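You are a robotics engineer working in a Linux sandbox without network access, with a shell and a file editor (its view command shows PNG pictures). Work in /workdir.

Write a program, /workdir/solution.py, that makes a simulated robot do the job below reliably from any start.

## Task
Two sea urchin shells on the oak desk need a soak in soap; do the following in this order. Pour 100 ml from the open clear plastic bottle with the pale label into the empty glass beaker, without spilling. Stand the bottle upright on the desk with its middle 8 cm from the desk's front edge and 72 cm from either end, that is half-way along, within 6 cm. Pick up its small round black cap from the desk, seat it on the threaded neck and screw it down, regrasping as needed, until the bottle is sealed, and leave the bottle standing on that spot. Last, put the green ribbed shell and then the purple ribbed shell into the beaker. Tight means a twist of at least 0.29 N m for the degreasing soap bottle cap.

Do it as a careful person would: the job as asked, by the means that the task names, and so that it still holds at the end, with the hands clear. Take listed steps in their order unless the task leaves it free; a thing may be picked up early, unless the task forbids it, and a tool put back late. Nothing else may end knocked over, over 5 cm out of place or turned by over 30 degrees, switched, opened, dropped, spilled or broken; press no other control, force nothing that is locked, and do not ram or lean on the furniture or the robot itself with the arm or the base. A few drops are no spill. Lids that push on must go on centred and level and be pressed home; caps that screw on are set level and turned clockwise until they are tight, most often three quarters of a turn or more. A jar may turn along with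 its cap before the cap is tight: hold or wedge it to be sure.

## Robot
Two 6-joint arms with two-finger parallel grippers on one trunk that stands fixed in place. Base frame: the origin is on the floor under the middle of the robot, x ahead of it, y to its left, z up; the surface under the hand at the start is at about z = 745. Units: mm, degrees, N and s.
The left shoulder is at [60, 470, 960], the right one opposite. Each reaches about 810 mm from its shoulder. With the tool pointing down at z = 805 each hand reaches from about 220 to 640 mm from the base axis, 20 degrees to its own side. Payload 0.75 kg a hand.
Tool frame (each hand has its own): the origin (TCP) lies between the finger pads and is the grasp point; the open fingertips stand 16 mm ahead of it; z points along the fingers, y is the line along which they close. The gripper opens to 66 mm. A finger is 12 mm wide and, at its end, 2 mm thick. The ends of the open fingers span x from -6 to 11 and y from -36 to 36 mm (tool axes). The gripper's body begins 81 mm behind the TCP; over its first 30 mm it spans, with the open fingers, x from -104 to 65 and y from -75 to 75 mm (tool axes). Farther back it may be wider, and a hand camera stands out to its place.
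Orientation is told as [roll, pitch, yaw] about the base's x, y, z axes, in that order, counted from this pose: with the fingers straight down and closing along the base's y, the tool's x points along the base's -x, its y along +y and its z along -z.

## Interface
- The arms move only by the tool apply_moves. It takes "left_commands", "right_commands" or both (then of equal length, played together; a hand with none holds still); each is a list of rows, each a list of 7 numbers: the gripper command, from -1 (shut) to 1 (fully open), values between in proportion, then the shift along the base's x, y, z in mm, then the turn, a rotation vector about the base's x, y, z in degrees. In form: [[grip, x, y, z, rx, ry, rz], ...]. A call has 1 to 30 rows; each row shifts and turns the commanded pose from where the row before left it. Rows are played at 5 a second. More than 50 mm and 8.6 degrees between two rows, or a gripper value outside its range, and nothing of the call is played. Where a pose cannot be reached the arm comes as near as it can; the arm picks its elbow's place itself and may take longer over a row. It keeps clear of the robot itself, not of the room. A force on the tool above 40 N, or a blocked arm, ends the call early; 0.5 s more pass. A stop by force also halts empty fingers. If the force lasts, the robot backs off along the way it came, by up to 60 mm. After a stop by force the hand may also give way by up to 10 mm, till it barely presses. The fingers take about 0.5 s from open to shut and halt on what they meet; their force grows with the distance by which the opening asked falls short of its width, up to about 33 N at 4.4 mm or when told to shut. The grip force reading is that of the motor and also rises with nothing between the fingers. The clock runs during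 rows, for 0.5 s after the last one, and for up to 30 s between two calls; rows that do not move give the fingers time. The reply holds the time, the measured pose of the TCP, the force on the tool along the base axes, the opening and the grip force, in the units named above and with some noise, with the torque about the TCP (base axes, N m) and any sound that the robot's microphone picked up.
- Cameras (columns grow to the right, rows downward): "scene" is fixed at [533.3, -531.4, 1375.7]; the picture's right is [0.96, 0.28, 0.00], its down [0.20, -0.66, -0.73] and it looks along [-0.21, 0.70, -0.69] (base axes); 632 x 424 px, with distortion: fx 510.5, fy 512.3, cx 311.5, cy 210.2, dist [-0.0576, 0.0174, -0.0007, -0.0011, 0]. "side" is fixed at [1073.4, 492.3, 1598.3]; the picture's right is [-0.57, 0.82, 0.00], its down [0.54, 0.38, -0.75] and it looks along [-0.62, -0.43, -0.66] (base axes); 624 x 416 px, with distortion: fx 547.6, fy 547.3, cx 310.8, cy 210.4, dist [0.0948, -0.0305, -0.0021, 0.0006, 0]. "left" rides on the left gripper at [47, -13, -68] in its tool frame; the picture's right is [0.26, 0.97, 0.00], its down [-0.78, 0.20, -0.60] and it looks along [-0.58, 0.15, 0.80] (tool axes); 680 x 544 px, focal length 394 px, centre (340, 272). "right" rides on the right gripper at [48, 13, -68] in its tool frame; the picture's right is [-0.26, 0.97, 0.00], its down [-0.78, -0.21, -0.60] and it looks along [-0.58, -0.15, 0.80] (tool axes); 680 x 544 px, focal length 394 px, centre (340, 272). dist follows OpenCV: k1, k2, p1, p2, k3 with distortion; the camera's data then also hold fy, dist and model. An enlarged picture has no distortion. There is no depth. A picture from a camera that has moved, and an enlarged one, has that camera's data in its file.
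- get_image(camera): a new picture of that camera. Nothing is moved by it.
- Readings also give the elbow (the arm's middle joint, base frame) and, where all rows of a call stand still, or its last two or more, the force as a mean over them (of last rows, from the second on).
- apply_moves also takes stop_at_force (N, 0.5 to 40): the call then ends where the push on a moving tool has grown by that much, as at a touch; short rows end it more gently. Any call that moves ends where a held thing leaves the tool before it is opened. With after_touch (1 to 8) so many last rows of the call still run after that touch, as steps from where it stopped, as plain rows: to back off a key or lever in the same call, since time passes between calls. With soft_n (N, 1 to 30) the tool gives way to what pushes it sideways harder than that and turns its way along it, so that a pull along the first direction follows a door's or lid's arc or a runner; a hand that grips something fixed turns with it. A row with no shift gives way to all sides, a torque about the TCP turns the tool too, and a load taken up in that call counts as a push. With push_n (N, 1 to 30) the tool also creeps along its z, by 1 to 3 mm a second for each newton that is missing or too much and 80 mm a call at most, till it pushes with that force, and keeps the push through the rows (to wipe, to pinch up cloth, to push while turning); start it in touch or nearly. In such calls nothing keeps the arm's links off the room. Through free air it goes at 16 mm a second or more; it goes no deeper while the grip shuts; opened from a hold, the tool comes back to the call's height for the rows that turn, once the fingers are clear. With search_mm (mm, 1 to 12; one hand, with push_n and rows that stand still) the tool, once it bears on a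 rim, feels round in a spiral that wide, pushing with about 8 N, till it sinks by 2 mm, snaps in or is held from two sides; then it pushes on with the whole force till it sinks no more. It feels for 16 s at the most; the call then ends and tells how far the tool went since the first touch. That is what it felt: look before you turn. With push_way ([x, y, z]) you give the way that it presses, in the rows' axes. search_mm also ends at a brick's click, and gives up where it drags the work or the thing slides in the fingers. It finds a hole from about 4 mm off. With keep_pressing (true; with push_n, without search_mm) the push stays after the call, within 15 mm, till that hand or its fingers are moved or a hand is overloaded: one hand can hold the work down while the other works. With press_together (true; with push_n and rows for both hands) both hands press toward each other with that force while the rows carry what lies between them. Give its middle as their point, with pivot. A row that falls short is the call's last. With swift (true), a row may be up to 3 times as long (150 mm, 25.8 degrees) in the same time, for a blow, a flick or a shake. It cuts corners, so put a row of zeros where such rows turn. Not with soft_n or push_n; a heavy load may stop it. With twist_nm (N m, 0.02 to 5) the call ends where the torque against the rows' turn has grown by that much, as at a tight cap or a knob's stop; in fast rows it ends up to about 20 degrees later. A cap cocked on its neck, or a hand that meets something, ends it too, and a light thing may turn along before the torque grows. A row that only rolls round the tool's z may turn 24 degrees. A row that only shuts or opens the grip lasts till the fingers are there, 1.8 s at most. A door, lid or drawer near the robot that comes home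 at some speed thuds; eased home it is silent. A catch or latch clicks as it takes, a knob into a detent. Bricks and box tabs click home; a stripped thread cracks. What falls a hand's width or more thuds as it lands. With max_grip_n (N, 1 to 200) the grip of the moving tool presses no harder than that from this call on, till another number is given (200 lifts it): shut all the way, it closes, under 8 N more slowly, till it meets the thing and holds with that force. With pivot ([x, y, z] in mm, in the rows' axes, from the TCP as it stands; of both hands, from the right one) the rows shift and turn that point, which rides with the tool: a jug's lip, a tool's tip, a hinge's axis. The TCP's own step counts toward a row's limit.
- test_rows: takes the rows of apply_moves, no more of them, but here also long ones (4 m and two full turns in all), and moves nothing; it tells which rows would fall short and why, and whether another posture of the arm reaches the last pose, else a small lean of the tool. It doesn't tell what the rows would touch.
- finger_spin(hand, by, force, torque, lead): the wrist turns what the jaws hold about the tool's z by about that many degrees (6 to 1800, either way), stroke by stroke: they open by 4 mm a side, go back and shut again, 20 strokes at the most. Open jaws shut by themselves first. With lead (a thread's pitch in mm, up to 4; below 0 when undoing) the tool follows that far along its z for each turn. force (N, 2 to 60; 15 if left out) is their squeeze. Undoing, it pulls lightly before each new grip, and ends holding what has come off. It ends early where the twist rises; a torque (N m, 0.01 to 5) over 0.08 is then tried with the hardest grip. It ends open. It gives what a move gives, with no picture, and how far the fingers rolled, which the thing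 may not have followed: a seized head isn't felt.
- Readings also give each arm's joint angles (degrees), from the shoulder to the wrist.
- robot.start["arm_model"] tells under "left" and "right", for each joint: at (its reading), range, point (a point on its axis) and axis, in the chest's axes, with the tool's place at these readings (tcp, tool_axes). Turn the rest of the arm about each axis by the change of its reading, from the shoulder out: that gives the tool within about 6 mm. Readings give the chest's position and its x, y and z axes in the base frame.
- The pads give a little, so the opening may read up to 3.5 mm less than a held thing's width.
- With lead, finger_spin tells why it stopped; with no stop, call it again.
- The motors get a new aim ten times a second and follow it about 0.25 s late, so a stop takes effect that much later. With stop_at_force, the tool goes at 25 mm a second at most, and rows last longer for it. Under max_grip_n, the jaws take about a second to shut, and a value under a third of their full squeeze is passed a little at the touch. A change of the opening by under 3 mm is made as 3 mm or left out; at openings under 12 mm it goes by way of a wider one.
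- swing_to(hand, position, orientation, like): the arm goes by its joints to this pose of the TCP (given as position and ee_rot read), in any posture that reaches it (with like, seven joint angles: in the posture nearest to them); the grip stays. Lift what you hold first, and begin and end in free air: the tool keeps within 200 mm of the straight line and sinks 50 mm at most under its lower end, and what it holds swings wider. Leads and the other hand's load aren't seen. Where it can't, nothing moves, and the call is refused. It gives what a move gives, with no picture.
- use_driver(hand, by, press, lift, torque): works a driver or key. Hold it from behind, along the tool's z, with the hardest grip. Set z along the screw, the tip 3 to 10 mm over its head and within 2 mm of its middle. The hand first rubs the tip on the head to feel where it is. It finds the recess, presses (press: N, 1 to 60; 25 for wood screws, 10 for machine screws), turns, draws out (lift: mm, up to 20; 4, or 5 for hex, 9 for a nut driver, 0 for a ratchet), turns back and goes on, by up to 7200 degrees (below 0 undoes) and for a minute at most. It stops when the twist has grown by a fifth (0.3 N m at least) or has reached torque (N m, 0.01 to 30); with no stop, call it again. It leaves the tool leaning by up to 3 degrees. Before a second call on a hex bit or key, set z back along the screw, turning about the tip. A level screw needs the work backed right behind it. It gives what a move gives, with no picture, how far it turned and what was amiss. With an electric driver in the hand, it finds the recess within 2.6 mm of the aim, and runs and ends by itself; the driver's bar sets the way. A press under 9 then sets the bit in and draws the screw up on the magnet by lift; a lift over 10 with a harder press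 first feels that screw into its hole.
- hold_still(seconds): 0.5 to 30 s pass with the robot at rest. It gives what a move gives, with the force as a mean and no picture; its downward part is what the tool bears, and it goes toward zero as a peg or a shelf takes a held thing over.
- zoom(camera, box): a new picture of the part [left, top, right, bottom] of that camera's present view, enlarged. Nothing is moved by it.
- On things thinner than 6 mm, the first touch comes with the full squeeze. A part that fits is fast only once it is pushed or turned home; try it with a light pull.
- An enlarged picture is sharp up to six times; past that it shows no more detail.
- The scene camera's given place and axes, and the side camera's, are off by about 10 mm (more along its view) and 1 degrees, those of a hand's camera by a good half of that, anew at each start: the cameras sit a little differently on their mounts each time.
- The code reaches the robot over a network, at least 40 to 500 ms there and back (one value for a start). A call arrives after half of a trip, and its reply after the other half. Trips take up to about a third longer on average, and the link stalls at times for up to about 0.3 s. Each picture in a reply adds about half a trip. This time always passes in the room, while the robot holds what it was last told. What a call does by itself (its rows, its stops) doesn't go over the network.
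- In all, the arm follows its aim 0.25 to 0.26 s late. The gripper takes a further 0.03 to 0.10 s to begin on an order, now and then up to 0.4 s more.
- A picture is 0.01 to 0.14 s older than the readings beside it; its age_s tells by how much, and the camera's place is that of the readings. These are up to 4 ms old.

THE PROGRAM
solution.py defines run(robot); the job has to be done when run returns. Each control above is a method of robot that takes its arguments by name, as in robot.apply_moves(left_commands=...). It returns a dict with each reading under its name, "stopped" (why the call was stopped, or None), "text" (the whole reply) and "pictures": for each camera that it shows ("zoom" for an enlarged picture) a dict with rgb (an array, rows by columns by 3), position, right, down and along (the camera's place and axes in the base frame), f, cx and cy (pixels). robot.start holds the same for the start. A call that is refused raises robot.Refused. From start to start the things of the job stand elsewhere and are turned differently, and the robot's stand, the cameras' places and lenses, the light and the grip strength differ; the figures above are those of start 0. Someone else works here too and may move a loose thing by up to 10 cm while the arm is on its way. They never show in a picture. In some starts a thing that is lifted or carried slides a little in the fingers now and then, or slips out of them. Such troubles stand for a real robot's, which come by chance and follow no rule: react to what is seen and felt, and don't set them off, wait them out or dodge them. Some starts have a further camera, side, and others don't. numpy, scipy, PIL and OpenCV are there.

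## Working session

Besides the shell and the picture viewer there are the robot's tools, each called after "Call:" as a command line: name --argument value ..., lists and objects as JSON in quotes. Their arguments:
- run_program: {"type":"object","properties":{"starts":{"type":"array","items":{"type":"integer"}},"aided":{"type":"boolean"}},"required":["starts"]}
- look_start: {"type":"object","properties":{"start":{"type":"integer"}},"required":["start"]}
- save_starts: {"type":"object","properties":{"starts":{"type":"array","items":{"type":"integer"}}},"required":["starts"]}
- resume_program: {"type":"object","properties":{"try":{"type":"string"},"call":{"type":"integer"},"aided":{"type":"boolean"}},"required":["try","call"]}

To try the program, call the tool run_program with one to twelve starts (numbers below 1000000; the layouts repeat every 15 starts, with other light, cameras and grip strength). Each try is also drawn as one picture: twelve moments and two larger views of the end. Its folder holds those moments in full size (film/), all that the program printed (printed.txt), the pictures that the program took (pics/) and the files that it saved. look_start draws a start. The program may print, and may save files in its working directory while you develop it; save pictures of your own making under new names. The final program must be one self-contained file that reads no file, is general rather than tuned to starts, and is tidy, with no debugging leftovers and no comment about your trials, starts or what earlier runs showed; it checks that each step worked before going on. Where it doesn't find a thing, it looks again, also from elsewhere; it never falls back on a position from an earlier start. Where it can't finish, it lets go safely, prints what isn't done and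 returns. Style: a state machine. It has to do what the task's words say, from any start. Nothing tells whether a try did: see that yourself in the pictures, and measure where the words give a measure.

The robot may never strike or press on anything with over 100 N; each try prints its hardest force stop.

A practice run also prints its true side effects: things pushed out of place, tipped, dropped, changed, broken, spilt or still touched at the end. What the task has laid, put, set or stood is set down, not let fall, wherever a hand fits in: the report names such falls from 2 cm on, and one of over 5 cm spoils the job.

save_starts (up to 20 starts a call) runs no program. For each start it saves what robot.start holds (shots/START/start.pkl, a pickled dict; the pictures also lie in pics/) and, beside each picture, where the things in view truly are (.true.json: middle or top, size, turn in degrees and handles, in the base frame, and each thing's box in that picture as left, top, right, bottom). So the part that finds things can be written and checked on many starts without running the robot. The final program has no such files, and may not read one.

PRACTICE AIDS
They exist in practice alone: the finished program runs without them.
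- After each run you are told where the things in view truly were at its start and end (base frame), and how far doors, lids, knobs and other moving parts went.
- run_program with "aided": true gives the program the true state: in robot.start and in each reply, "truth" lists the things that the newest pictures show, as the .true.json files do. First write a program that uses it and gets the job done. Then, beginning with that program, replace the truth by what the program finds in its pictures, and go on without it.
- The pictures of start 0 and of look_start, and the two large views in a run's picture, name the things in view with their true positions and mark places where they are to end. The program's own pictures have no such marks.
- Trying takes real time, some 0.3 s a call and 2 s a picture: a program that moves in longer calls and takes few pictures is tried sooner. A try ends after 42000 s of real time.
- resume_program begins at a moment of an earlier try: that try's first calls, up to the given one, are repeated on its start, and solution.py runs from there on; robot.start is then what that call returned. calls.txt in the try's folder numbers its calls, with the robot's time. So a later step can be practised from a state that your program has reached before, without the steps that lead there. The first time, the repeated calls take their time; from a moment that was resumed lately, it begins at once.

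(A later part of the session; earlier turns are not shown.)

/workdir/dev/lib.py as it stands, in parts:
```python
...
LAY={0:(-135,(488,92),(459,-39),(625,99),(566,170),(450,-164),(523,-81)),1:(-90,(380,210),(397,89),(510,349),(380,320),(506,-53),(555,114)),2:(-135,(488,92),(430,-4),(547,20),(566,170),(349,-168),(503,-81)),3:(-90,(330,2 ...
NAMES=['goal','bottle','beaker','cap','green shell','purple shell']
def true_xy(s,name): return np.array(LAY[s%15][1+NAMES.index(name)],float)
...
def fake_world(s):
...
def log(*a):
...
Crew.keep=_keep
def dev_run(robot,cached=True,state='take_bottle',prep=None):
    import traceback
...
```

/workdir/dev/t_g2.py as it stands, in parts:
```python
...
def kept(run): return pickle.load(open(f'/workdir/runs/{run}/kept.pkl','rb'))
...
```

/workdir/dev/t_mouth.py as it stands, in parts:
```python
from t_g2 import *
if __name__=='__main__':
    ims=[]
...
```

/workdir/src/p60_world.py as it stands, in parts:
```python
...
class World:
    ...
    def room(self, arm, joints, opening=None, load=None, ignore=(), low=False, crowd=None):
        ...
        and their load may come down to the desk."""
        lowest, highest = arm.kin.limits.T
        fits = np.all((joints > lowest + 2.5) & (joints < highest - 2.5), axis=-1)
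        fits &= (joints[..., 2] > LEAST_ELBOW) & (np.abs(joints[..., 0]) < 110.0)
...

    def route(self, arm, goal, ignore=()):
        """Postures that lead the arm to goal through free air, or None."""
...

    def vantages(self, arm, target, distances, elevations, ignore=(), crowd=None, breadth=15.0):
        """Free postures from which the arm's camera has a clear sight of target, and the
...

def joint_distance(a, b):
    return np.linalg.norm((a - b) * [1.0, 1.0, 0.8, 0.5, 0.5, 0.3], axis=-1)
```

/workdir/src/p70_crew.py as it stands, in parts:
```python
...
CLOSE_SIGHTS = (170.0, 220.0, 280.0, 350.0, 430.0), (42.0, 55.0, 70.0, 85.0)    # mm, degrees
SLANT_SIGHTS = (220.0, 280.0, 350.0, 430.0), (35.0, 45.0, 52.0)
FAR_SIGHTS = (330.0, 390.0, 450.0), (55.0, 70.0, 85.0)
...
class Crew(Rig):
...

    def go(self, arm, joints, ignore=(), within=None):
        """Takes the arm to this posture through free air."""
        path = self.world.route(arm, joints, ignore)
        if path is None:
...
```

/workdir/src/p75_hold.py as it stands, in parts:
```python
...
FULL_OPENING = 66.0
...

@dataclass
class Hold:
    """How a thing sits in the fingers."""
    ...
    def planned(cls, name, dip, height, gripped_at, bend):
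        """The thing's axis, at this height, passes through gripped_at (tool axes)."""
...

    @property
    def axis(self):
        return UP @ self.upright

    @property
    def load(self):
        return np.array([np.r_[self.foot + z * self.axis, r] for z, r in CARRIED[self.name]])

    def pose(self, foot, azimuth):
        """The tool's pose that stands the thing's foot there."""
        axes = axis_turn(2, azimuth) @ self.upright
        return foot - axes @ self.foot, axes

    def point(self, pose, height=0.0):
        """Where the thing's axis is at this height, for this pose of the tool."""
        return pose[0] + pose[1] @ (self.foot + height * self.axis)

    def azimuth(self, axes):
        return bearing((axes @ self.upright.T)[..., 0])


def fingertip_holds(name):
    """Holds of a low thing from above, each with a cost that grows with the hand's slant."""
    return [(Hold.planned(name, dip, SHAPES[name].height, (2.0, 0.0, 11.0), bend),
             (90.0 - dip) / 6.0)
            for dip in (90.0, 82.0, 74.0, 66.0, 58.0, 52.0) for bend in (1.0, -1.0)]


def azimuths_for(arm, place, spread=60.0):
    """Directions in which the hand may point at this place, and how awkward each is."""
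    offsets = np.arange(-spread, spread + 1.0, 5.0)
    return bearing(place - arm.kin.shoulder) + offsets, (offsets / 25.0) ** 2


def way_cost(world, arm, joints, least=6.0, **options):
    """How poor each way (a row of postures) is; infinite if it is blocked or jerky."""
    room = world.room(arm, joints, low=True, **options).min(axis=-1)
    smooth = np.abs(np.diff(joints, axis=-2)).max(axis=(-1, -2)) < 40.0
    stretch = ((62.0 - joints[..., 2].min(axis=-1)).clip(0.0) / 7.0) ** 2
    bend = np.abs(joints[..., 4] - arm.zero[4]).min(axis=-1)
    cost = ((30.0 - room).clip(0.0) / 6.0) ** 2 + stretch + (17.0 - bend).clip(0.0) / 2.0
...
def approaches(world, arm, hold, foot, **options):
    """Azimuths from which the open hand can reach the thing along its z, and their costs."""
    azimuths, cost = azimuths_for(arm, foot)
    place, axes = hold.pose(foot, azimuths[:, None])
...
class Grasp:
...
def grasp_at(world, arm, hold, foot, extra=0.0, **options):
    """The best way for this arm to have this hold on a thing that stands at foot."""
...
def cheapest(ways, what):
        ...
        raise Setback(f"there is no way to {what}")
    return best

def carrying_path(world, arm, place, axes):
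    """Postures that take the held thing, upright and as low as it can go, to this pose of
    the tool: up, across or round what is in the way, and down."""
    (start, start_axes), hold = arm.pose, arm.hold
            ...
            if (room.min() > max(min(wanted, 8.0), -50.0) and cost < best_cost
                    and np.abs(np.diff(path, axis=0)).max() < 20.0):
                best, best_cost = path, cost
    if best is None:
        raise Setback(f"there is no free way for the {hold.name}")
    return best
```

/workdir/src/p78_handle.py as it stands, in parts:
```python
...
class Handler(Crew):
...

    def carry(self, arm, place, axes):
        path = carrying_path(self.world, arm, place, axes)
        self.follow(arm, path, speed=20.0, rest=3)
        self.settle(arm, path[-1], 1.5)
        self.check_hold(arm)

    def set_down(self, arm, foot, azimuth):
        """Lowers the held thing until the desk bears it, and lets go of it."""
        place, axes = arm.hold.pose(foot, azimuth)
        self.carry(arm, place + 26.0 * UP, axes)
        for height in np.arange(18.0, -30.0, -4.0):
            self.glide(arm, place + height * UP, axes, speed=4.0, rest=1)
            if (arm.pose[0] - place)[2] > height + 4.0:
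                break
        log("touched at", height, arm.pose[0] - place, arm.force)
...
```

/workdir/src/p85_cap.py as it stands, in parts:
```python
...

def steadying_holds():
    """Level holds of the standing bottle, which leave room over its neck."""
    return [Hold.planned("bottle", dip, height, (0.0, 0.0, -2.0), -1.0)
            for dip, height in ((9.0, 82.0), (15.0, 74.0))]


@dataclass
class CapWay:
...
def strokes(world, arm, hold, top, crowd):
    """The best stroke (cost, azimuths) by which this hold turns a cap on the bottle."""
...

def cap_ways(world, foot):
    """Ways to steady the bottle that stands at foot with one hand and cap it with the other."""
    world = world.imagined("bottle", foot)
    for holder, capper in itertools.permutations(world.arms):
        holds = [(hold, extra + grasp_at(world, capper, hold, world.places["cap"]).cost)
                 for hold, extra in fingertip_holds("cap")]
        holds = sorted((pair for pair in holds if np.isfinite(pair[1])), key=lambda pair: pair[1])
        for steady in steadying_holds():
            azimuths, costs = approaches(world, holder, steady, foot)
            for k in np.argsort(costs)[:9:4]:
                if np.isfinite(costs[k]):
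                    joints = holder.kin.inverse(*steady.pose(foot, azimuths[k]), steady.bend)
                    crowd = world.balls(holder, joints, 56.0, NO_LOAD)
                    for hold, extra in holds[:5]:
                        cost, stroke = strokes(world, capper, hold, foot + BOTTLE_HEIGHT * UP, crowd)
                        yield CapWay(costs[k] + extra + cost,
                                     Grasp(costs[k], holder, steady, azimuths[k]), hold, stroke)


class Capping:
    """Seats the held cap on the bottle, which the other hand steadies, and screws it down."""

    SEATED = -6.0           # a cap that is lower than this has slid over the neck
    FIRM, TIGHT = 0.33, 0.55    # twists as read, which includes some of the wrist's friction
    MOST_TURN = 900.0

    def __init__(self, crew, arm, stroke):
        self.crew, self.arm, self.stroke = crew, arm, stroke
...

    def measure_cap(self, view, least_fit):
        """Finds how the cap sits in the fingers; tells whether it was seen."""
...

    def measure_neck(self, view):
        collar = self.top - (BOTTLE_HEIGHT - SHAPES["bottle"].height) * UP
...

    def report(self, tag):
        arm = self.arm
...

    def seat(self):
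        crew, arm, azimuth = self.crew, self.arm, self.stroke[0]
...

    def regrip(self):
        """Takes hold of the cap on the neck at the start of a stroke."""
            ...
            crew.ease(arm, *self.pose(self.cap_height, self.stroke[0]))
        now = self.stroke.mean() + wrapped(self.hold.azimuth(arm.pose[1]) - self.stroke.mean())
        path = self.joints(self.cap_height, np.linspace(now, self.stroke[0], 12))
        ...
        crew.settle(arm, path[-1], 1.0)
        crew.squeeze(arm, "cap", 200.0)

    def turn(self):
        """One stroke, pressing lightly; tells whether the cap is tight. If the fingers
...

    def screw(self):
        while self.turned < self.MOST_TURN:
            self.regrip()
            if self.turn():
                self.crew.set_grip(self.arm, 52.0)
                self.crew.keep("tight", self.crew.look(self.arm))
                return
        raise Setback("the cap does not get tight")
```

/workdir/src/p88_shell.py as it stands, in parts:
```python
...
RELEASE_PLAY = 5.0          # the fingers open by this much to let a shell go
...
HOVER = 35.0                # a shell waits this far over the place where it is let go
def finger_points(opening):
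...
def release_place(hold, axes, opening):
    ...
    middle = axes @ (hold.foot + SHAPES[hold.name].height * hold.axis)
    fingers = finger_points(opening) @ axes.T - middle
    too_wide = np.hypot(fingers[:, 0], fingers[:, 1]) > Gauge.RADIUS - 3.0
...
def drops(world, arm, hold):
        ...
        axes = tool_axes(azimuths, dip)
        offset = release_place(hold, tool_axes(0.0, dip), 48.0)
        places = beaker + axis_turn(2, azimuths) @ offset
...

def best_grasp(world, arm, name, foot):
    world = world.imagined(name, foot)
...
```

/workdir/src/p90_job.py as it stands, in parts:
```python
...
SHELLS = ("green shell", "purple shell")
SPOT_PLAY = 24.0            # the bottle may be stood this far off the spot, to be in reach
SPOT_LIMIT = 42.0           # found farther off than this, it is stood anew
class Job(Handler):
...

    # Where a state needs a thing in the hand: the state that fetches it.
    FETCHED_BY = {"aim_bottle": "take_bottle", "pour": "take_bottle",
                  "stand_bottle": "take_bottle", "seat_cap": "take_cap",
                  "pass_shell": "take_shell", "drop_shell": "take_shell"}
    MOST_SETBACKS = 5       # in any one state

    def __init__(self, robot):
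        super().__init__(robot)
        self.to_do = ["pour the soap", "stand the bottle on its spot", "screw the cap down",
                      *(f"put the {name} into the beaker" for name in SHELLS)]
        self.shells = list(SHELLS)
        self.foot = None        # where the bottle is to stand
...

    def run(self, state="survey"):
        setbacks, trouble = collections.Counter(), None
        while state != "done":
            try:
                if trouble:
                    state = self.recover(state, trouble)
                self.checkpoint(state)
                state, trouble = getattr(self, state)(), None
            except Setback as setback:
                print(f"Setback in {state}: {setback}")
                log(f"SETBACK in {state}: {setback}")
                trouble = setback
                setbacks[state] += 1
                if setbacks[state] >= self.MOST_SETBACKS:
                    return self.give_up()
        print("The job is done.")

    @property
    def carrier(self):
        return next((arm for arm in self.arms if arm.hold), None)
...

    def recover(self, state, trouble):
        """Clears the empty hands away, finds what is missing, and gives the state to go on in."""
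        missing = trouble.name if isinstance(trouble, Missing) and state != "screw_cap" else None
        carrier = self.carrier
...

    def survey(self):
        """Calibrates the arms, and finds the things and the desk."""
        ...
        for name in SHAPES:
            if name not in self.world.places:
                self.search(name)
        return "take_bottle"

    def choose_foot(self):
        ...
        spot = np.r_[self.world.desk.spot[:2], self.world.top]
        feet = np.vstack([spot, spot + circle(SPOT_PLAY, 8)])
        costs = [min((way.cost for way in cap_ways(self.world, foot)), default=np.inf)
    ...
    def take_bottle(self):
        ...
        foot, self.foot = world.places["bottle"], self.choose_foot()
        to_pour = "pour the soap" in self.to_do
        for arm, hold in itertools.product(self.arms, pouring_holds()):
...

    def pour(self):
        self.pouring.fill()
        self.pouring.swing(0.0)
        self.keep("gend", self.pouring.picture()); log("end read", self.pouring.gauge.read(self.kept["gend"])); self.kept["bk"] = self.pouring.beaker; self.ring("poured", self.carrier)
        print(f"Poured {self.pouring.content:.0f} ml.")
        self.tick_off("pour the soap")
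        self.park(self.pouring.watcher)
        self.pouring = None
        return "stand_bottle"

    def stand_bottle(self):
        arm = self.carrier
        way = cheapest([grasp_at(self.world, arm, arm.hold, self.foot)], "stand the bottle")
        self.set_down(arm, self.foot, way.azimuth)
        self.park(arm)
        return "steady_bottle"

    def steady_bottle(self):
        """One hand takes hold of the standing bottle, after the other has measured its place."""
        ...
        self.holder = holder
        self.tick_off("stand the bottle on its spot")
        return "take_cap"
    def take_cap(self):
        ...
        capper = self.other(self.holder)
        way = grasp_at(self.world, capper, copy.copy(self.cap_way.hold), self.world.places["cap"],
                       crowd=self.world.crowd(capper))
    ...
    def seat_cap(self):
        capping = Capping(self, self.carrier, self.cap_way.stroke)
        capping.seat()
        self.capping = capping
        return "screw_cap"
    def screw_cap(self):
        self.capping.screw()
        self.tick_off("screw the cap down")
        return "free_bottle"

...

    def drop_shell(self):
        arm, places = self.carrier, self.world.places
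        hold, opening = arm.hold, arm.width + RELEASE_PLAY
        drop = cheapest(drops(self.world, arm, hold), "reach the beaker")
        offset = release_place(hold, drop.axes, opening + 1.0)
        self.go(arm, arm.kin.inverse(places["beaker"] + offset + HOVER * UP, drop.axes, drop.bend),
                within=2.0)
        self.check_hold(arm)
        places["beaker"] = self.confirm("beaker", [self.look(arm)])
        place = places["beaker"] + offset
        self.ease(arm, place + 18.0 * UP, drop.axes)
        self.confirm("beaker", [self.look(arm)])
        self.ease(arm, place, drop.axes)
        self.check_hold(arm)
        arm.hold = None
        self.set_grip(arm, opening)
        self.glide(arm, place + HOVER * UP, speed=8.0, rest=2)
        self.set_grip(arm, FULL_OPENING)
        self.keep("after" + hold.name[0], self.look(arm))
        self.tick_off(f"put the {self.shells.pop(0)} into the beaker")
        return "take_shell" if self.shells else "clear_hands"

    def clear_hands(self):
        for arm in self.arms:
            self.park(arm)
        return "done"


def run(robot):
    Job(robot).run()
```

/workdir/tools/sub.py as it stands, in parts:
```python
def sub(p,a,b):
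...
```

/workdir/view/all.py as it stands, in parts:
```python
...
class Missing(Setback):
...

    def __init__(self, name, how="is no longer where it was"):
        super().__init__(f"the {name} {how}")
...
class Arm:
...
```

```bash
cd /workdir/tools; cat > /tmp/e3.py <<'E'
from sub import *
between('src/p85_cap.py','def steadying_holds','@dataclass','''def steadying_holds():
    """Level holds of the standing bottle, which leave room over its neck."""
    return [Hold.planned("bottle", dip, height, (0.0, 0.0, -2.0), -1.0)
            for dip, height in ((9.0, 80.0), (16.0, 72.0))]


''')
between('src/p85_cap.py','def cap_ways','class Capping','''def cap_ways(world, foot):
    """Ways to steady the bottle that stands at foot with one hand and cap it with the other."""
    world, cap = world.imagined("bottle", foot), world.places["cap"]
    for holder, capper in itertools.permutations(world.arms):
        grasps = [(grasp_at(world, capper, hold, cap, extra).cost, extra, hold)
                  for hold, extra in fingertip_holds("cap")]
        grasps = sorted((g for g in grasps if np.isfinite(g[0])), key=lambda g: g[0])[:5]
        for steady in steadying_holds():
            azimuths, costs = approaches(world, holder, steady, foot)
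            for k in np.argsort(costs)[:np.isfinite(costs).sum()][:9:2]:
                joints = holder.kin.inverse(*steady.pose(foot, azimuths[k]), steady.bend)
                crowd = world.balls(holder, joints, 56.0, NO_LOAD)
                for _, extra, hold in grasps:
                    cost, stroke = strokes(world, capper, hold, foot + BOTTLE_HEIGHT * UP, crowd)
                    if np.isfinite(cost):
                        cost = grasp_at(world, capper, hold, cap, cost + extra, crowd=crowd).cost
                        yield CapWay(costs[k] + cost, Grasp(costs[k], holder, steady, azimuths[k]),
                                     hold, stroke)


''')
between('src/p85_cap.py','    def measure_cap','    def measure_neck','')
between('src/p85_cap.py','    def seat(self):','    def regrip','''    def hover(self):
        """Brings the cap over the neck, and measures both with the hand's camera."""
        crew, arm = self.crew, self.arm
        view = crew.look(arm); crew.keep("caphand", view)
        shift = crew.shift_in_hand(arm, view)
        if np.linalg.norm(shift) < 4.0:
            self.hold.foot = self.hold.foot + shift
            crew.carry(arm, *self.pose(28.0, self.stroke[0]))
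            view = crew.look(arm); crew.keep("neck", view)
            shift = crew.shift_in_hand(arm, view)
        if np.linalg.norm(shift) >= 4.0:
            raise Slid("the cap has slid in the fingers")
        collar = self.top - (BOTTLE_HEIGHT - SHAPES["bottle"].height) * UP
        centre, fit, seen = refine(SHAPES["bottle"], [view], collar)
        log("neck", centre - collar, "%.2f %.1f" % (fit, seen))
        if fit > 0.15:
            self.top = self.top + centre - collar

    def seat(self):
        """Lowers the cap over the neck; if it bears on the rim, the hand feels for the way."""
        crew, arm, azimuth = self.crew, self.arm, self.stroke[0]
        crew.ease(arm, *self.pose(4.0, azimuth), within=0.6)
        self.report("over")
        crew.glide(arm, *self.pose(-6.0, azimuth), speed=2.5, rest=3)
        self.report("first")
        if self.height < -3.0:
            crew.glide(arm, *self.pose(-13.0, azimuth), speed=2.5, rest=3)
        self.report("seated")
        if self.height > self.SEATED:
            crew.send(arm, arm.order[None], rest=3, push_n=10.0, search_mm=6.0, push_way=[0, 0, -1])
            log(crew.reply["text"][-400:])
            arm.resync()
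            self.report("searched")
            if self.height > self.SEATED:
                self.take_off("the cap does not slide over the neck")
            self.top[:2] = self.hold.point(arm.pose)[:2]
        arm.hold, self.cap_height = None, self.height

    def take_off(self, why):
        """Turns the cap back and lifts it off, to be laid down and gripped anew."""
        self.arm.hold = self.hold
        self.turn_back(self.height)
        self.crew.glide(self.arm, *self.pose(28.0, self.stroke[0]), speed=6.0)
        raise Slid(why)

    def turn_back(self, height):
        """Turns the hand about the neck to the start of its stroke."""
        middle = self.stroke.mean()
        now = middle + wrapped(self.hold.azimuth(self.arm.pose[1]) - middle)
        path = self.joints(height, np.linspace(now, self.stroke[0], 12))
        self.crew.follow(self.arm, path, rest=2)

''')
between('src/p85_cap.py','    def measure_neck','    def report','')
between('src/p85_cap.py','        now = self.stroke.mean() + wrapped','        crew.squeeze','''        self.turn_back(self.cap_height)
        crew.settle(arm, self.joints(self.cap_height, self.stroke[0]), 1.0)
''')
between('src/p85_cap.py','    def screw(self):',None,'''    def screw(self):
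        """Turns the cap stroke by stroke until it is tight."""
        self.regrip()
        while not self.turn():
            if self.turned > self.MOST_TURN:
                self.take_off("the cap does not take the thread")
            self.regrip()
        if self.turned < self.LEAST_TURN:
            self.take_off("the cap is cocked")
        self.crew.set_grip(self.arm, 52.0)
        self.crew.keep("tight", self.crew.look(self.arm))
''')
sub('src/p85_cap.py','    MOST_TURN = 900.0','    LEAST_TURN, MOST_TURN = 95.0, 900.0')
sub('src/p75_hold.py','''                    and np.abs(np.diff(path, axis=0)).max() < 20.0):''','''                    and np.abs(np.diff(path, axis=0)).max() < 20.0
                    and np.abs(path[:, 4] - arm.zero[4]).min() > LEAST_BEND - 1.0):''')
sub('src/p88_shell.py','''def best_grasp(''','''def shows_afloat(view, name, beaker):
    """Whether the view shows this shell in the beaker, bright on the dark soap."""
    points = beaker + 38.0 * UP + np.array([circle(radius, 24) for radius in (8, 16, 22, 27)])
    tone = sampled(tones(view), view.project(points))
    log("afloat", name, np.mean((SHAPES[name].shade(tone) > 0.15) & (tone[..., 0] > 3.7)))
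    return np.mean((SHAPES[name].shade(tone) > 0.15) & (tone[..., 0] > 3.7)) > 0.08


def best_grasp(''')
between('src/p90_job.py','    # Where a state needs','    def __init__','''    # Where a state needs a thing in the hand: the state that fetches it.
    FETCHED_BY = {"aim_bottle": "take_bottle", "pour": "take_bottle",
                  "stand_bottle": "take_bottle", "seat_cap": "take_cap",
                  "pass_shell": "take_shell", "drop_shell": "take_shell"}
    MOST_VISITS = 9         # to any one state

''')
between('src/p90_job.py','        self.to_do = [','        self.shells','''        self.to_do = [POURING, STANDING, CAPPING, *map(SOAKING.format, SHELLS)]
''')
sub('src/p90_job.py','SPOT_PLAY =','''POURING, STANDING = "pour the soap", "stand the bottle on its spot"
CAPPING, SOAKING = "screw the cap down", "put the {} into the beaker"
SPOT_PLAY =''')
between('src/p90_job.py','    def run(self','    @property','''    def run(self, state="survey"):
        visits, trouble = collections.Counter(), None
        while state != "done":
            visits[state] += 1
            if visits[state] > self.MOST_VISITS:
                self.give_up()
                break
            try:
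                if trouble:
                    state = self.recover(state, trouble)
                self.checkpoint(state)
                state, trouble = getattr(self, state)(), None
            except Setback as setback:
                print(f"Setback in {state}: {setback}")
                log(f"SETBACK in {state}: {setback}")
                trouble = setback
        print("Not done: " + "; ".join(self.to_do) if self.to_do else "The job is done.")

''')
between('src/p90_job.py','    def recover','    def survey','''    @property
    def busy(self):
        return [arm for arm in self.arms if arm.hold or arm is self.holder]

    def recover(self, state, trouble):
        """Clears the empty hands away, lays down what has slid, finds what is missing, and
        gives the state to go on in."""
        missing = trouble.name if isinstance(trouble, Missing) else None
        if self.carrier and self.carrier.hold.name == missing:
            self.withdraw(self.carrier)
        self.end_pouring()
        if missing == "bottle":
            self.holder = None
        for arm in self.arms:
            if arm not in self.busy:
                self.withdraw(arm)
        if self.carrier and isinstance(trouble, Slid):
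            self.put_back(self.carrier)
        if missing in SHELLS and state != "take_shell":
            return "check_shell"
        if missing and not self.search(missing, self.busy):
            raise Setback(f"the {missing} was not found")
        if self.carrier:
            return {"pour": "aim_bottle", "screw_cap": "seat_cap"}.get(state, state)
        if state == "screw_cap" and "cap" in self.world.places:
            return "take_cap"
        return self.FETCHED_BY.get(state, state)

    def end_pouring(self):
        """Turns the bottle upright again, if it is tilted."""
        if self.pouring and self.carrier and self.pouring.tilt:
            self.pouring.swing(0.0)
        self.pouring = None

    def give_up(self):
        """Sets down what is held and clears the hands."""
        with contextlib.suppress(Setback):
            self.end_pouring()
            if self.carrier:
                self.put_back(self.carrier)
        for arm in sorted(self.arms, key=lambda arm: arm is self.holder):
            with contextlib.suppress(Setback):
                self.withdraw(arm)

''')
sub('src/p90_job.py','''            if name not in self.world.places:
                self.search(name)
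''','''            if name not in self.world.places and not self.search(name):
                raise Setback(f"the {name} was not found")
''')
sub('src/p90_job.py','''        feet = np.vstack([spot, spot''','''        if CAPPING not in self.to_do:
            return spot
        feet = np.vstack([spot, spot''')
sub('src/p90_job.py','to_pour = "pour the soap" in self.to_do','to_pour = POURING in self.to_do')
between('src/p90_job.py','    def pour(self):','    def steady_bottle','''    def pour(self):
        pouring = self.pouring
        pouring.fill()
        self.tick_off(POURING)
        print(f"Poured {pouring.content:.0f} ml.")
        self.end_pouring()
        self.keep("gend", pouring.picture()); log("end read", pouring.gauge.read(self.kept["gend"])); self.kept["bk"] = pouring.beaker; self.ring("poured", self.carrier)
        self.park(pouring.watcher)
        return "stand_bottle"

    def stand_bottle(self):
        arm = self.carrier
        way = cheapest([grasp_at(self.world, arm, arm.hold, self.foot)], "stand the bottle")
        self.set_down(arm, self.foot, way.azimuth)
        self.park(arm)
        return "steady_bottle" if CAPPING in self.to_do else "inspect"

''')
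sub('src/p90_job.py','self.tick_off("stand the bottle on its spot")','self.tick_off(STANDING)')
sub('src/p90_job.py','copy.copy(self.cap_way.hold)','self.cap_way.hold')
sub('src/p90_job.py','''        capping.seat()
''','''        capping.hover()
        capping.seat()
''')
sub('src/p90_job.py','''        self.tick_off("screw the cap down")
''','''        self.tick_off(CAPPING)
        self.shapes["bottle"] = CAPPED_BOTTLE
''')
between('src/p90_job.py','    def drop_shell','def run(robot)','''    def drop_shell(self):
        """Lowers the shell into the beaker as far as the fingers fit, and lets it go."""
        arm, places = self.carrier, self.world.places
        hold, opening = arm.hold, arm.width + RELEASE_PLAY
        drop = cheapest(drops(self.world, arm, hold), "reach the beaker")
        place = places["beaker"] + release_place(hold, drop.axes, opening)
        self.go(arm, arm.kin.inverse(place + HOVER * UP, drop.axes, drop.bend), within=2.0)
        self.check_hold(arm)
        view = self.look(arm)
        hold.foot = hold.foot + self.shift_in_hand(arm, view)
        places["beaker"] = self.confirm("beaker", [view])
        place = places["beaker"] + release_place(hold, drop.axes, opening)
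        self.ease(arm, place + 18.0 * UP, drop.axes)
        self.confirm("beaker", [self.look(arm)])
        self.ease(arm, place, drop.axes)
        self.check_hold(arm)
        arm.hold = None
        self.set_grip(arm, opening)
        self.glide(arm, place + HOVER * UP, speed=8.0)
        self.set_grip(arm, FULL_OPENING)
        return "check_shell"

    def check_shell(self):
        """Looks for the shell in the beaker and, if it is not there, on the desk."""
        name, beaker = self.shells[0], self.world.places["beaker"]
        for arm in sorted(self.arms, key=lambda arm: level_distance(arm.pose[0], beaker)):
            view = self.look_at(arm, beaker + 70.0 * UP, *CLOSE_SIGHTS, ("beaker",))
            if view and shows_afloat(view, name, beaker):
                self.keep("after" + name[0], view)
                self.world.places.pop(name, None)
                self.tick_off(SOAKING.format(self.shells.pop(0)))
                return "take_shell" if self.shells else "inspect"
            self.park(arm)
        if not self.search(name):
            raise Setback(f"the {name} was not found")
        return "take_shell"

    def inspect(self):
        """Checks that the capped bottle is still on its spot, and clears the hands."""
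        places = self.world.places
        arms = sorted(self.arms, key=lambda arm: level_distance(arm.pose[0], places["bottle"]))
        self.park(arms[1])
        self.locate("bottle", arms[0])
        self.park(arms[0])
        if level_distance(places["bottle"], self.world.desk.spot) > SPOT_LIMIT:
            self.to_do = [STANDING]
            return "take_bottle"
        self.tick_off(STANDING)
        return "done"


''')
sub('src/p88_shell.py','finger_points(opening) @','finger_points(opening + 1.0) @')
sub('src/p88_shell.py','tool_axes(0.0, dip), 48.0)','tool_axes(0.0, dip), 47.0)')
E
PYTHONPATH=/workdir/tools python /tmp/e3.py; cd ../dev; cat > mc.py <<'E'
"""planner Monte Carlo with a kinematic fake robot"""
from lib import *
import lib,time,traceback,io
class FakeRobot:
    class Refused(Exception): pass
    def __init__(s,start): s.start=start; s.count=0
class V:
    def __init__(s,arm):
        p,a=arm.pose; s.origin=p+a@arm.camera; s.axes=a; s.arm=arm; s.rgb=None
class Fake(Job):
    def __init__(s,seed,move=0.5,quiet=True):
        s.lay=seed%15; r=s.rng=np.random.default_rng(seed)
        super().__init__(FakeRobot(pickle.load(open(f'/workdir/shots/{s.lay}/start.pkl','rb'))))
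        for a in s.arms:
            a.zero=r.normal(0,1,6)*ERROR_SPREAD[:6]*.9; a.mount=r.normal(0,1,6)*ERROR_SPREAD[6:]*.8
            a.motor=a.home-a.zero; a.order=a.motor.copy()
        sh=np.r_[r.normal(0,5,2),0.]; w=s.world; w.top=745+r.normal(0,2)
        s.true={n:np.r_[true_xy(s.lay,n),w.top]+sh for n in NAMES[1:]}
        w.places={n:p.copy() for n,p in s.true.items()}
        w.desk=Desk(np.r_[true_xy(s.lay,'goal'),w.top]+sh+np.r_[r.normal(0,4,2),0],heading(LAY[s.lay][0]+90.))
        s.mover=r.choice(NAMES[1:]) if r.random()<move else None; s.moved=None
        s.slide=r.choice(['bottle','cap']) if r.random()<.3*move else None
        s.reply={'t':0,'stopped':None,'left_gripper_force':0,'right_gripper_force':0}; s.events=[]; s.state=None; s.worst=(99,None); s.twist=0; s.swings=0
    def checkpoint(s,state): s.state=state; s.events.append(state)
    def keep(s,*a): pass
    def ring(s,*a): pass
    def tr(s,*a): return ''
    def pause(s,t): pass
    def call(s,*a,**k): pass
    def look(s,arm): return V(arm)
    def zoom(s,v,p): return v
    def send(s,arm,orders,rest=0,**o):
        orders=arm.playable(orders)
        if np.isnan(orders).any(): raise RuntimeError('nan order')
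        if np.abs(np.r_[arm.order[4],orders[:,4]]).min()<5 and len(orders)>1 and np.ptp(orders,axis=0).max()>3: s.events.append('LIMP')
        lo,hi=arm.kin.limits.T
        if (orders<lo-1).any() or (orders>hi+1).any(): s.events.append('LIMIT%s'%np.flatnonzero(((orders<lo-1)|(orders>hi+1)).any(0)))
        s.move(arm,orders)
    def move(s,arm,orders):
        q=orders+arm.zero; w=s.world
        ign=[n for n in w.places if n=='bottle' and (s.holder is not None or 'bottle' in s.state) or n in s.state.replace('shell','green shell purple shell') or n=='beaker' and s.state in('drop_shell','check_shell')]
        c,r,tips=w.balls(arm,q); g=w.gaps(c,r,ign,w.crowd(arm) if s.state not in('seat_cap','screw_cap','free_bottle') or not arm.hold else None).min()
        if g<s.worst[0]: s.worst=(round(float(g),1),s.state)
        arm.order=orders[-1]; arm.motor=orders[-1].copy(); s.reply['t']+=.2*len(orders)+.6
        if s.state=='screw_cap' and arm.width<40: s.twist+=len(orders); a=arm.pose[1][:,2]; arm.moment=a*a[2]*(.6 if s.twist>56 else 0)
        if arm.hold and s.state in('stand_bottle','pass_shell','aim_bottle','seat_cap','pour'):
            under=w.top-(arm.hold.point(arm.pose)[2])
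            if under>0: arm.motor=arm.solve(arm.pose[0]+under*UP,arm.pose[1])-arm.zero
    def swing(s,arm,order): s.swings+=1; s.move(arm,np.linspace(arm.order,order,5))
    def set_grip(s,arm,opening,force=0): arm.width=opening
    def squeeze(s,arm,name,force=None): arm.width={'bottle':54,'cap':32.5}.get(name,40.)
    def let_go(s,arm):
        if arm.hold: s.true[arm.hold.name]=np.r_[arm.hold.point(arm.pose)[:2],s.world.top]
        super().let_go(arm)
    def spot(s,name,views,z,area=None,free=None):
        if name not in s.world.places:
            if s.slide=='bottle': s.slide=None; s.events.append('slide'); return None if len(views)>9 else s.carrier.hold.point(s.carrier.pose)+[15,0,0]
            return s.carrier.hold.point(s.carrier.pose)
        return s.true[name].copy()
    def confirm(s,name,views,free=None,foot=None):
        if name==s.mover:
            s.mover=None; w=s.world
            for _ in range(100):
                p=s.true[name]+heading(s.rng.uniform(0,360))*s.rng.uniform(30,100)
                if 45<w.desk.depth(p)<270 and p[0]>260 and all(level_distance(p,f)>SOLIDS[n][0][0]+SOLIDS[name][0][0]+25 for n,f in w.places.items() if n!=name):
                    s.moved=(name,(p-s.true[name]).round()[:2].tolist()); s.true[name]=p; raise Missing(name)
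        return s.true[name].copy()
    def shift_in_hand(s,arm,view):
        if s.slide==arm.hold.name and s.rng.random()<.6: s.slide=None; s.events.append('slide'); return np.array([6.,0,0])
        return np.zeros(3)
class G:
    backdrop=100
    def __init__(s,*a): pass
    def read(s,v): return 100.
    RADIUS=32.85
def fill(s): s.swing(98.); s.content=100
lib.Gauge=G; Pouring.fill=fill; Pouring.picture=lambda s:None; lib.log=lambda *a:None
lib.refine=lambda sh,v,c,*a,**k:(c,1.,1.); lib.shows_afloat=lambda *a:True
Arm.lead=lambda s,m,w:np.zeros(6); Fake.kept={'gend':None}
def one(seed,move):
    f=Fake(seed,move); t=time.time(); out=io.StringIO()
    try:
        with contextlib.redirect_stdout(out): f.run('take_bottle')
    except Exception: out.write(traceback.format_exc()[-700:])
    lines=[l for l in out.getvalue().splitlines() if not l.startswith('Poured') and 'no longer' not in l and 'has slid' not in l and 'is done' not in l]
    lines=[f'{n}x {l}' for l,n in collections.Counter(lines).items()]
    odd=[e for e in set(f.events) if e[0]=='L' or e in('slide','pass_shell')]
    return f,'%d L%d %s t%.0f cpu%.0f sw%d worst %s %s %s %s'%(seed,seed%15,'ok' if not f.to_do else 'FAIL',f.reply['t'],time.time()-t,f.swings,f.worst,f.moved or '',odd or '',' | '.join(lines))
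if __name__=='__main__':
    from multiprocessing import Pool
    a,b,move=int(sys.argv[1]),int(sys.argv[2]),float(sys.argv[3]); every=len(sys.argv)>4
    def job(s): return one(s,move)[1]
    with Pool(2) as p:
        res=p.map(job,range(a,b),1)
    for r in res:
        if every or 'FAIL' in r or 'x ' in r or "'L" in r or 'worst (-' in r: print(r[:420])
    print(sum('FAIL' in r for r in res),'fail of',len(res))
E
export OMP_NUM_THREADS=1; time python mc.py 0 15 0 all
```

```text
0 L0 ok t341 cpu4 sw10 worst (10.2, 'pour')  ['pass_shell'] 
1 L1 ok t249 cpu3 sw13 worst (10.2, 'pour')   
2 L2 ok t234 cpu3 sw6 worst (10.2, 'pour')   
3 L3 ok t227 cpu3 sw6 worst (10.2, 'pour')   
4 L4 ok t227 cpu4 sw5 worst (10.2, 'pour')   
5 L5 ok t233 cpu4 sw7 worst (10.2, 'pour')   
6 L6 ok t241 cpu3 sw4 worst (10.2, 'pour')   
7 L7 ok t246 cpu5 sw7 worst (10.2, 'pour')   2x Setback in take_bottle: the left arm has no free way
8 L8 ok t246 cpu4 sw13 worst (10.2, 'pour')   
9 L9 ok t244 cpu3 sw11 worst (10.2, 'pour')   
10 L10 ok t232 cpu3 sw5 worst (10.2, 'pour')   
11 L11 ok t240 cpu4 sw4 worst (7.4, 'pour')   
12 L12 ok t245 cpu3 sw5 worst (10.2, 'pour')   
13 L13 ok t228 cpu3 sw6 worst (8.8, 'take_shell')   
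14 L14 ok t231 cpu3 sw6 worst (10.2, 'pour')   
0 fail of 15
real	0m27.175s
user	0m50.563s
sys	0m1.105s
```

```bash
cd /workdir/dev; export OMP_NUM_THREADS=1; time python mc.py 15 255 0
```

```text
16 L1 FAIL t65 cpu2 sw4 worst (16.1, 'aim_bottle')   9x Setback in aim_bottle: the right hand gets no sight of the bottle | 1x Not done: pour the soap; stand the bottle on its spot; screw the cap down; put the green shell into the beaker; put the purple shell into the beaker
22 L7 ok t281 cpu7 sw10 worst (10.2, 'pour')   1x Setback in take_bottle: the left arm has no free way | 1x Setback in stand_bottle: the left arm has no free way
28 L13 ok t263 cpu8 sw11 worst (10.2, 'pour')   2x Setback in take_bottle: the left arm has no free way
32 L2 FAIL t147 cpu3 sw7 worst (10.2, 'pour')   9x Setback in seat_cap: there is no free way for the cap | 1x Not done: screw the cap down; put the green shell into the beaker; put the purple shell into the beaker
38 L8 ok t237 cpu4 sw8 worst (10.2, 'pour')  ['LIMIT[5]'] 
52 L7 ok t250 cpu6 sw7 worst (10.2, 'pour')   2x Setback in take_bottle: the left arm has no free way
64 L4 FAIL t159 cpu4 sw10 worst (10.2, 'pour')   9x Setback in seat_cap: there is no free way for the cap | 1x Not done: screw the cap down; put the green shell into the beaker; put the purple shell into the beaker
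67 L7 ok t249 cpu5 sw8 worst (10.2, 'pour')   2x Setback in take_bottle: the left arm has no free way
73 L13 FAIL t216 cpu6 sw6 worst (10.2, 'pour')   1x Setback in take_bottle: the left arm has no free way | 8x Setback in take_shell: there is no way to take the purple shell | 1x Not done: put the purple shell into the beaker
76 L1 FAIL t63 cpu2 sw3 worst (16.3, 'aim_bottle')   9x Setback in aim_bottle: the right hand gets no sight of the bottle | 1x Not done: pour the soap; stand the bottle on its spot; screw the cap down; put the green shell into the beaker; put the purple shell into the beaker
88 L13 FAIL t207 cpu4 sw5 worst (10.2, 'pour')   8x Setback in take_shell: there is no way to take the purple shell | 1x Not done: put the purple shell into the beaker
91 L1 FAIL t63 cpu2 sw3 worst (16.2, 'aim_bottle')   9x Setback in aim_bottle: the right hand gets no sight of the bottle | 1x Not done: pour the soap; stand the bottle on its spot; screw the cap down; put the green shell into the beaker; put the purple shell into the beaker
92 L2 FAIL t145 cpu3 sw5 worst (10.2, 'pour')   9x Setback in seat_cap: there is no free way for the cap | 1x Not done: screw the cap down; put the green shell into the beaker; put the purple shell into the beaker
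103 L13 ok t243 cpu8 sw6 worst (10.2, 'pour')   2x Setback in take_bottle: the left arm has no free way
106 L1 FAIL t64 cpu2 sw3 worst (16.6, 'aim_bottle')   9x Setback in aim_bottle: the right hand gets no sight of the bottle | 1x Not done: pour the soap; stand the bottle on its spot; screw the cap down; put the green shell into the beaker; put the purple shell into the beaker
107 L2 FAIL t145 cpu3 sw5 worst (10.2, 'pour')   9x Setback in seat_cap: there is no free way for the cap | 1x Not done: screw the cap down; put the green shell into the beaker; put the purple shell into the beaker
112 L7 ok t237 cpu4 sw5 worst (10.2, 'pour')   1x Setback in take_bottle: the left arm has no free way
118 L13 ok t243 cpu8 sw6 worst (9.6, 'take_shell')   2x Setback in take_bottle: the left arm has no free way
121 L1 FAIL t65 cpu2 sw4 worst (16.1, 'aim_bottle')   9x Setback in aim_bottle: the right hand gets no sight of the bottle | 1x Not done: pour the soap; stand the bottle on its spot; screw the cap down; put the green shell into the beaker; put the purple shell into the beaker
129 L9 ok t234 cpu3 sw6 worst (10.2, 'pour')  ['LIMIT[5]'] 
133 L13 ok t231 cpu6 sw5 worst (6.5, 'take_shell')   1x Setback in take_bottle: the left arm has no free way
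142 L7 ok t235 cpu4 sw6 worst (10.2, 'pour')   1x Setback in take_bottle: the left arm has no free way
148 L13 ok t240 cpu8 sw5 worst (10.2, 'pour')   2x Setback in take_bottle: the left arm has no free way
157 L7 ok t247 cpu6 sw7 worst (10.2, 'pour')   2x Setback in take_bottle: the left arm has no free way
163 L13 FAIL t219 cpu6 sw6 worst (10.2, 'pour')   1x Setback in take_bottle: the left arm has no free way | 8x Setback in take_shell: there is no way to take the purple shell | 1x Not done: put the purple shell into the beaker
166 L1 FAIL t64 cpu2 sw3 worst (16.7, 'aim_bottle')   9x Setback in aim_bottle: the right hand gets no sight of the bottle | 1x Not done: pour the soap; stand the bottle on its spot; screw the cap down; put the green shell into the beaker; put the purple shell into the beaker
167 L2 FAIL t149 cpu3 sw6 worst (10.2, 'pour')   9x Setback in seat_cap: there is no free way for the cap | 1x Not done: screw the cap down; put the green shell into the beaker; put the purple shell into the beaker
172 L7 ok t255 cpu5 sw13 worst (10.2, 'pour')   2x Setback in take_bottle: the left arm has no free way
178 L13 ok t245 cpu8 sw7 worst (10.2, 'pour')   2x Setback in take_bottle: the left arm has no free way
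182 L2 FAIL t153 cpu3 sw5 worst (10.2, 'pour')   9x Setback in seat_cap: there is no free way for the cap | 1x Not done: screw the cap down; put the green shell into the beaker; put the purple shell into the beaker
183 L3 ok t228 cpu3 sw7 worst (10.2, 'pour')  ['LIMIT[5]'] 
193 L13 FAIL t210 cpu4 sw7 worst (7.4, 'pour')   8x Setback in take_shell: there is no way to take the purple shell | 1x Not done: put the purple shell into the beaker
202 L7 ok t243 cpu5 sw6 worst (10.2, 'pour')   2x Setback in take_bottle: the left arm has no free way
208 L13 FAIL t218 cpu6 sw6 worst (10.2, 'pour')   1x Setback in take_bottle: the left arm has no free way | 8x Setback in take_shell: there is no way to take the purple shell | 1x Not done: put the purple shell into the beaker
211 L1 FAIL t64 cpu2 sw3 worst (16.5, 'aim_bottle')   9x Setback in aim_bottle: the right hand gets no sight of the bottle | 1x Not done: pour the soap; stand the bottle on its spot; screw the cap down; put the green shell into the beaker; put the purple shell into the beaker
212 L2 FAIL t143 cpu3 sw4 worst (10.2, 'pour')   9x Setback in seat_cap: there is no free way for the cap | 1x Not done: screw the cap down; put the green shell into the beaker; put the purple shell into the beaker
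217 L7 ok t248 cpu6 sw8 worst (10.2, 'pour')   2x Setback in take_bottle: the left arm has no free way
220 L10 ok t235 cpu3 sw8 worst (10.2, 'pour')  ['LIMIT[5]'] 
223 L13 FAIL t221 cpu6 sw7 worst (10.2, 'pour')   1x Setback in take_bottle: the left arm has no free way | 8x Setback in take_shell: there is no way to take the purple shell | 1x Not done: put the purple shell into the beaker
227 L2 FAIL t146 cpu3 sw5 worst (10.2, 'pour')   9x Setback in seat_cap: there is no free way for the cap | 1x Not done: screw the cap down; put the green shell into the beaker; put the purple shell into the beaker
232 L7 ok t245 cpu5 sw7 worst (10.2, 'pour')   2x Setback in take_bottle: the left arm has no free way
238 L13 FAIL t206 cpu4 sw5 worst (7.4, 'pour')   8x Setback in take_shell: there is no way to take the purple shell | 1x Not done: put the purple shell into the beaker
241 L1 FAIL t63 cpu2 sw3 worst (16.6, 'aim_bottle')   9x Setback in aim_bottle: the right hand gets no sight of the bottle | 1x Not done: pour the soap; stand the bottle on its spot; screw the cap down; put the green shell into the beaker; put the purple shell into the beaker
247 L7 ok t261 cpu5 sw9 worst (10.2, 'pour')   2x Setback in take_bottle: the left arm has no free way
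253 L13 FAIL t217 cpu6 sw5 worst (10.2, 'pour')   1x Setback in take_bottle: the left arm has no free way | 8x Setback in take_shell: there is no way to take the purple shell | 1x Not done: put the purple shell into the beaker
24 fail of 240
real	6m59.226s
user	13m35.189s
sys	0m4.329s
```

```bash
cd /workdir/dev; export OMP_NUM_THREADS=1; cat > t_mc1.py <<'E'
from mc import *
import mc
old=World.route
def route(s,arm,goal,ignore=()):
    r=old(s,arm,goal,ignore)
    if r is None:
        c,rad,t=s.balls(arm,goal); g=s.gaps(c,rad,ignore,s.crowd(arm))
        print(' NOROUTE',arm.name,arm.joints.round(0),goal.round(0),s.room(arm,np.array([arm.joints,goal]),crowd=s.crowd(arm)),arm.kin.forward(goal)[0].round(0),'ball',g.argmin(),c[g.argmin()].round(0),file=sys.stderr)
    return r
World.route=route
for s in map(int,sys.argv[2:]): print(one(s,float(sys.argv[1]))[1][:300])
E
python t_mc1.py 0 7 22 28 52 133; python -c "
from lib import *
a,w=fake_world(0); print(a[0].kin.limits.T)"
```

```text
7 L7 ok t246 cpu4 sw7 worst (10.2, 'pour')   2x Setback in take_bottle: the left arm has no free way
22 L7 ok t281 cpu5 sw10 worst (10.2, 'pour')   1x Setback in take_bottle: the left arm has no free way | 1x Setback in stand_bottle: the left arm has no free way
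28 L13 ok t263 cpu7 sw11 worst (10.2, 'pour')   2x Setback in take_bottle: the left arm has no free way
52 L7 ok t250 cpu5 sw7 worst (10.2, 'pour')   2x Setback in take_bottle: the left arm has no free way
133 L13 ok t231 cpu5 sw5 worst (6.5, 'take_shell')   1x Setback in take_bottle: the left arm has no free way
[[-175. -104.    2. -175. -105. -175.]
 [ 175.   70.  178.  175.  126.  175.]] NOROUTE left [-19.  10.  99. -24.  75.  -9.] [-13.  32. 155.  36. -79.   4.] [51.86 22.04] [357. 287. 831.] ball 0 [391. 302. 825.]
 NOROUTE left [-19.  10.  99. -24.  75.  -9.] [-13.  32. 155.  36. -79.   4.] [51.86 22.04] [357. 287. 831.] ball 0 [391. 302. 825.]
 NOROUTE left [-19.   6. 103. -26.  72. -22.] [-19.  29. 158.  25. -80.   3.] [50.15 22.04] [350. 281. 840.] ball 10 [333. 249. 834.]
 NOROUTE left [-20.  29. 153.  35. -75.   1.] [  2. -22. 105.   0.  97.   2.] [ 22.04 227.33] [ 300.  480. 1100.] ball 42 [  32.  469. 1107.]
 NOROUTE left [-24.  12.  98. -34.  71.  -8.] [-29.  31. 150.  22. -75.   0.] [49.22 22.04] [353. 222. 833.] ball 0 [387. 235. 826.]
 NOROUTE left [-24.  12.  98. -34.  71.  -8.] [-29.  31. 150.  22. -75.   0.] [49.22 22.04] [353. 222. 833.] ball 0 [387. 235. 826.]
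 NOROUTE left [-14.  11. 101. -34.  75. -15.] [-14.  30. 155.  36. -78.   3.] [46.06 22.04] [355. 280. 836.] ball 10 [335. 250. 829.]
 NOROUTE left [-14.  11. 101. -34.  75. -15.] [-14.  30. 155.  36. -78.   3.] [46.06 22.04] [355. 280. 836.] ball 10 [335. 250. 829.]
 NOROUTE left [-21.  11. 102. -45.  66. -14.] [-31.  30. 148.  22. -72.  -1.] [52.04 22.04] [357. 207. 835.] ball 10 [336. 177. 829.]
```

```bash
cd /workdir/tools; cat > /tmp/e4.py <<'E'
from sub import *
between('src/p60_world.py','    def route(self','    def vantages','''    def route(self, arm, goal):
        """Postures that lead the arm to goal through free air, or None."""
        crowd = self.crowd(arm)
        ends = np.array([arm.joints, goal])
        room = self.room(arm, ends, crowd=crowd)
        if room[1] < 0.0:
            return None
        places, axes = arm.kin.forward(ends[:, None])
        lifted = arm.kin.inverse(places + np.outer([30.0, 80.0, 150.0, 240.0], UP), axes,
                                 np.sign(ends[:, 4:5]))
        raised = ends[:, None] - np.outer([5.0, 12.0, 24.0], [0, 1, 0, 0, 0, 0])
        near = np.vstack([*raised, *lifted, arm.home])
        near = near[~np.isnan(near).any(axis=1)]
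        for margin, count in ((25.0, 80), (25.0, 160), (14.0, 160), (7.0, 160)):
            margin = min(margin, room.min() - 3.0)
            one, other = self.random.choice(near, (2, count))
            strewn = (one + self.random.random((count, 1)) * (other - one)
                      + self.random.normal(0.0, 1.0, (count, 6)) * [20, 15, 20, 15, 25, 15])
            nodes = np.vstack([near, strewn])
            nodes = np.vstack([ends, nodes[self.room(arm, nodes, crowd=crowd) > margin]])
            path = shortest_chain(nodes, lambda line: self.room(arm, line, crowd=crowd).min() > margin)
            if path is not None:
                return path
        return None

''')
between('src/p60_world.py','def joint_distance',None,'''def joint_distance(a, b):
    return np.linalg.norm((a - b) * [1.0, 1.0, 0.8, 0.5, 0.5, 0.3], axis=-1)


def shortest_chain(nodes, is_free):
    """The postures that lead from the first node to the second along free lines, or None."""
    lengths = joint_distance(nodes[:, None], nodes) + 5.0
    for _ in range(300):
        total, before = dijkstra(lengths, indices=1, return_predecessors=True)
        if np.isinf(total[0]):
            break
        chain = [0]
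        while chain[-1] != 1:
            chain.append(before[chain[-1]])
        for a, b in zip(chain, chain[1:]):
            if not is_free(np.linspace(nodes[a], nodes[b], int(lengths[a, b] / 1.5) + 2)[1:]):
                lengths[a, b] = lengths[b, a] = np.inf
                break
        else:
            return nodes[chain[1:]]
    return None
''')
sub('src/p60_world.py','lowest, highest = arm.kin.limits.T','lowest, highest = arm.kin.limits.T + arm.zero')
sub('src/p60_world.py','(joints > lowest + 2.5) & (joints < highest - 2.5)','(joints > lowest + 3.0) & (joints < highest - 3.0)')
sub('src/p70_crew.py','def go(self, arm, joints, ignore=(), within=None):','def go(self, arm, joints, within=None):')
sub('src/p70_crew.py','self.world.route(arm, joints, ignore)','self.world.route(arm, joints)')
sub('src/p70_crew.py','(220.0, 280.0, 350.0, 430.0), (35.0, 45.0, 52.0)','(220.0, 280.0, 350.0, 430.0, 520.0), (26.0, 35.0, 45.0, 52.0)')
sub('src/p75_hold.py','''    if best is None:
        raise Setback(f"there is no free way for the {hold.name}")
    return best''','''    return best''')
sub('src/p75_hold.py','''    the tool: up, across or round what is in the way, and down."""''','''    the tool: up, across or round what is in the way, and down. None if there is no way."""''')
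between('src/p78_handle.py','    def carry(self','    def set_down','''    def carry(self, arm, place, axes):
        """Takes the held thing to this pose of the tool; only the bottle has to stay upright."""
        goal = arm.kin.inverse(place, axes, arm.hold.bend)
        path = carrying_path(self.world, arm, place, axes)
        if path is not None:
            self.follow(arm, path, speed=20.0, rest=3)
        elif arm.hold.name != "bottle":
            self.go(arm, goal)
        else:
            raise Setback("there is no free way for the bottle")
        self.settle(arm, goal, 1.5)
        self.check_hold(arm)

''')
sub('src/p75_hold.py','azimuths, cost = azimuths_for(arm, foot)','azimuths, cost = azimuths_for(arm, foot, 60.0 if hold.name == "bottle" else 100.0)')
E
PYTHONPATH=/workdir/tools python /tmp/e4.py; cd ../dev; export OMP_NUM_THREADS=1; sed -i 's/def route(s,arm,goal,ignore=()):/def route(s,arm,goal,ignore=()):/; s/r=old(s,arm,goal,ignore)/r=old(s,arm,goal)/' t_mc1.py; python t_mc1.py 0 7 22 28 52 133 16 76 32 64 73 88 38 2>&1; python - <<'E'
from mc import *
f,r=one(88,0); w=f.world; print({k:v.round() for k,v in w.places.items()},w.desk.spot)
for a in w.arms: print([round(grasp_at(w,a,h,w.places['purple shell']).cost,1) for h,e in fingertip_holds('purple shell')])
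E
```

```text
7 L7 ok t230 cpu3 sw7 worst (10.2, 'pour')   
22 L7 ok t231 cpu3 sw6 worst (10.2, 'pour')   
28 L13 ok t245 cpu4 sw10 worst (10.2, 'pour')   
52 L7 ok t231 cpu3 sw6 worst (10.2, 'pour')   
133 L13 ok t223 cpu4 sw6 worst (6.5, 'take_shell')   
16 L1 ok t235 cpu3 sw7 worst (10.2, 'pour')   
76 L1 ok t239 cpu2 sw6 worst (10.2, 'pour')   
32 L2 ok t234 cpu2 sw6 worst (8.8, 'free_bottle')   
64 L4 ok t242 cpu4 sw11 worst (10.2, 'pour')   
73 L13 ok t232 cpu4 sw7 worst (10.2, 'pour')   
88 L13 ok t234 cpu4 sw7 worst (10.2, 'pour')   
38 L8 ok t249 cpu4 sw14 worst (10.2, 'pour')   
{'beaker': array([507., 181., 744.]), 'bottle': array([330., 151., 744.])} [330.36 150.65 744.1 ]Traceback (most recent call last):
  File "<stdin>", line 3, in <module>
KeyError: 'purple shell'
```

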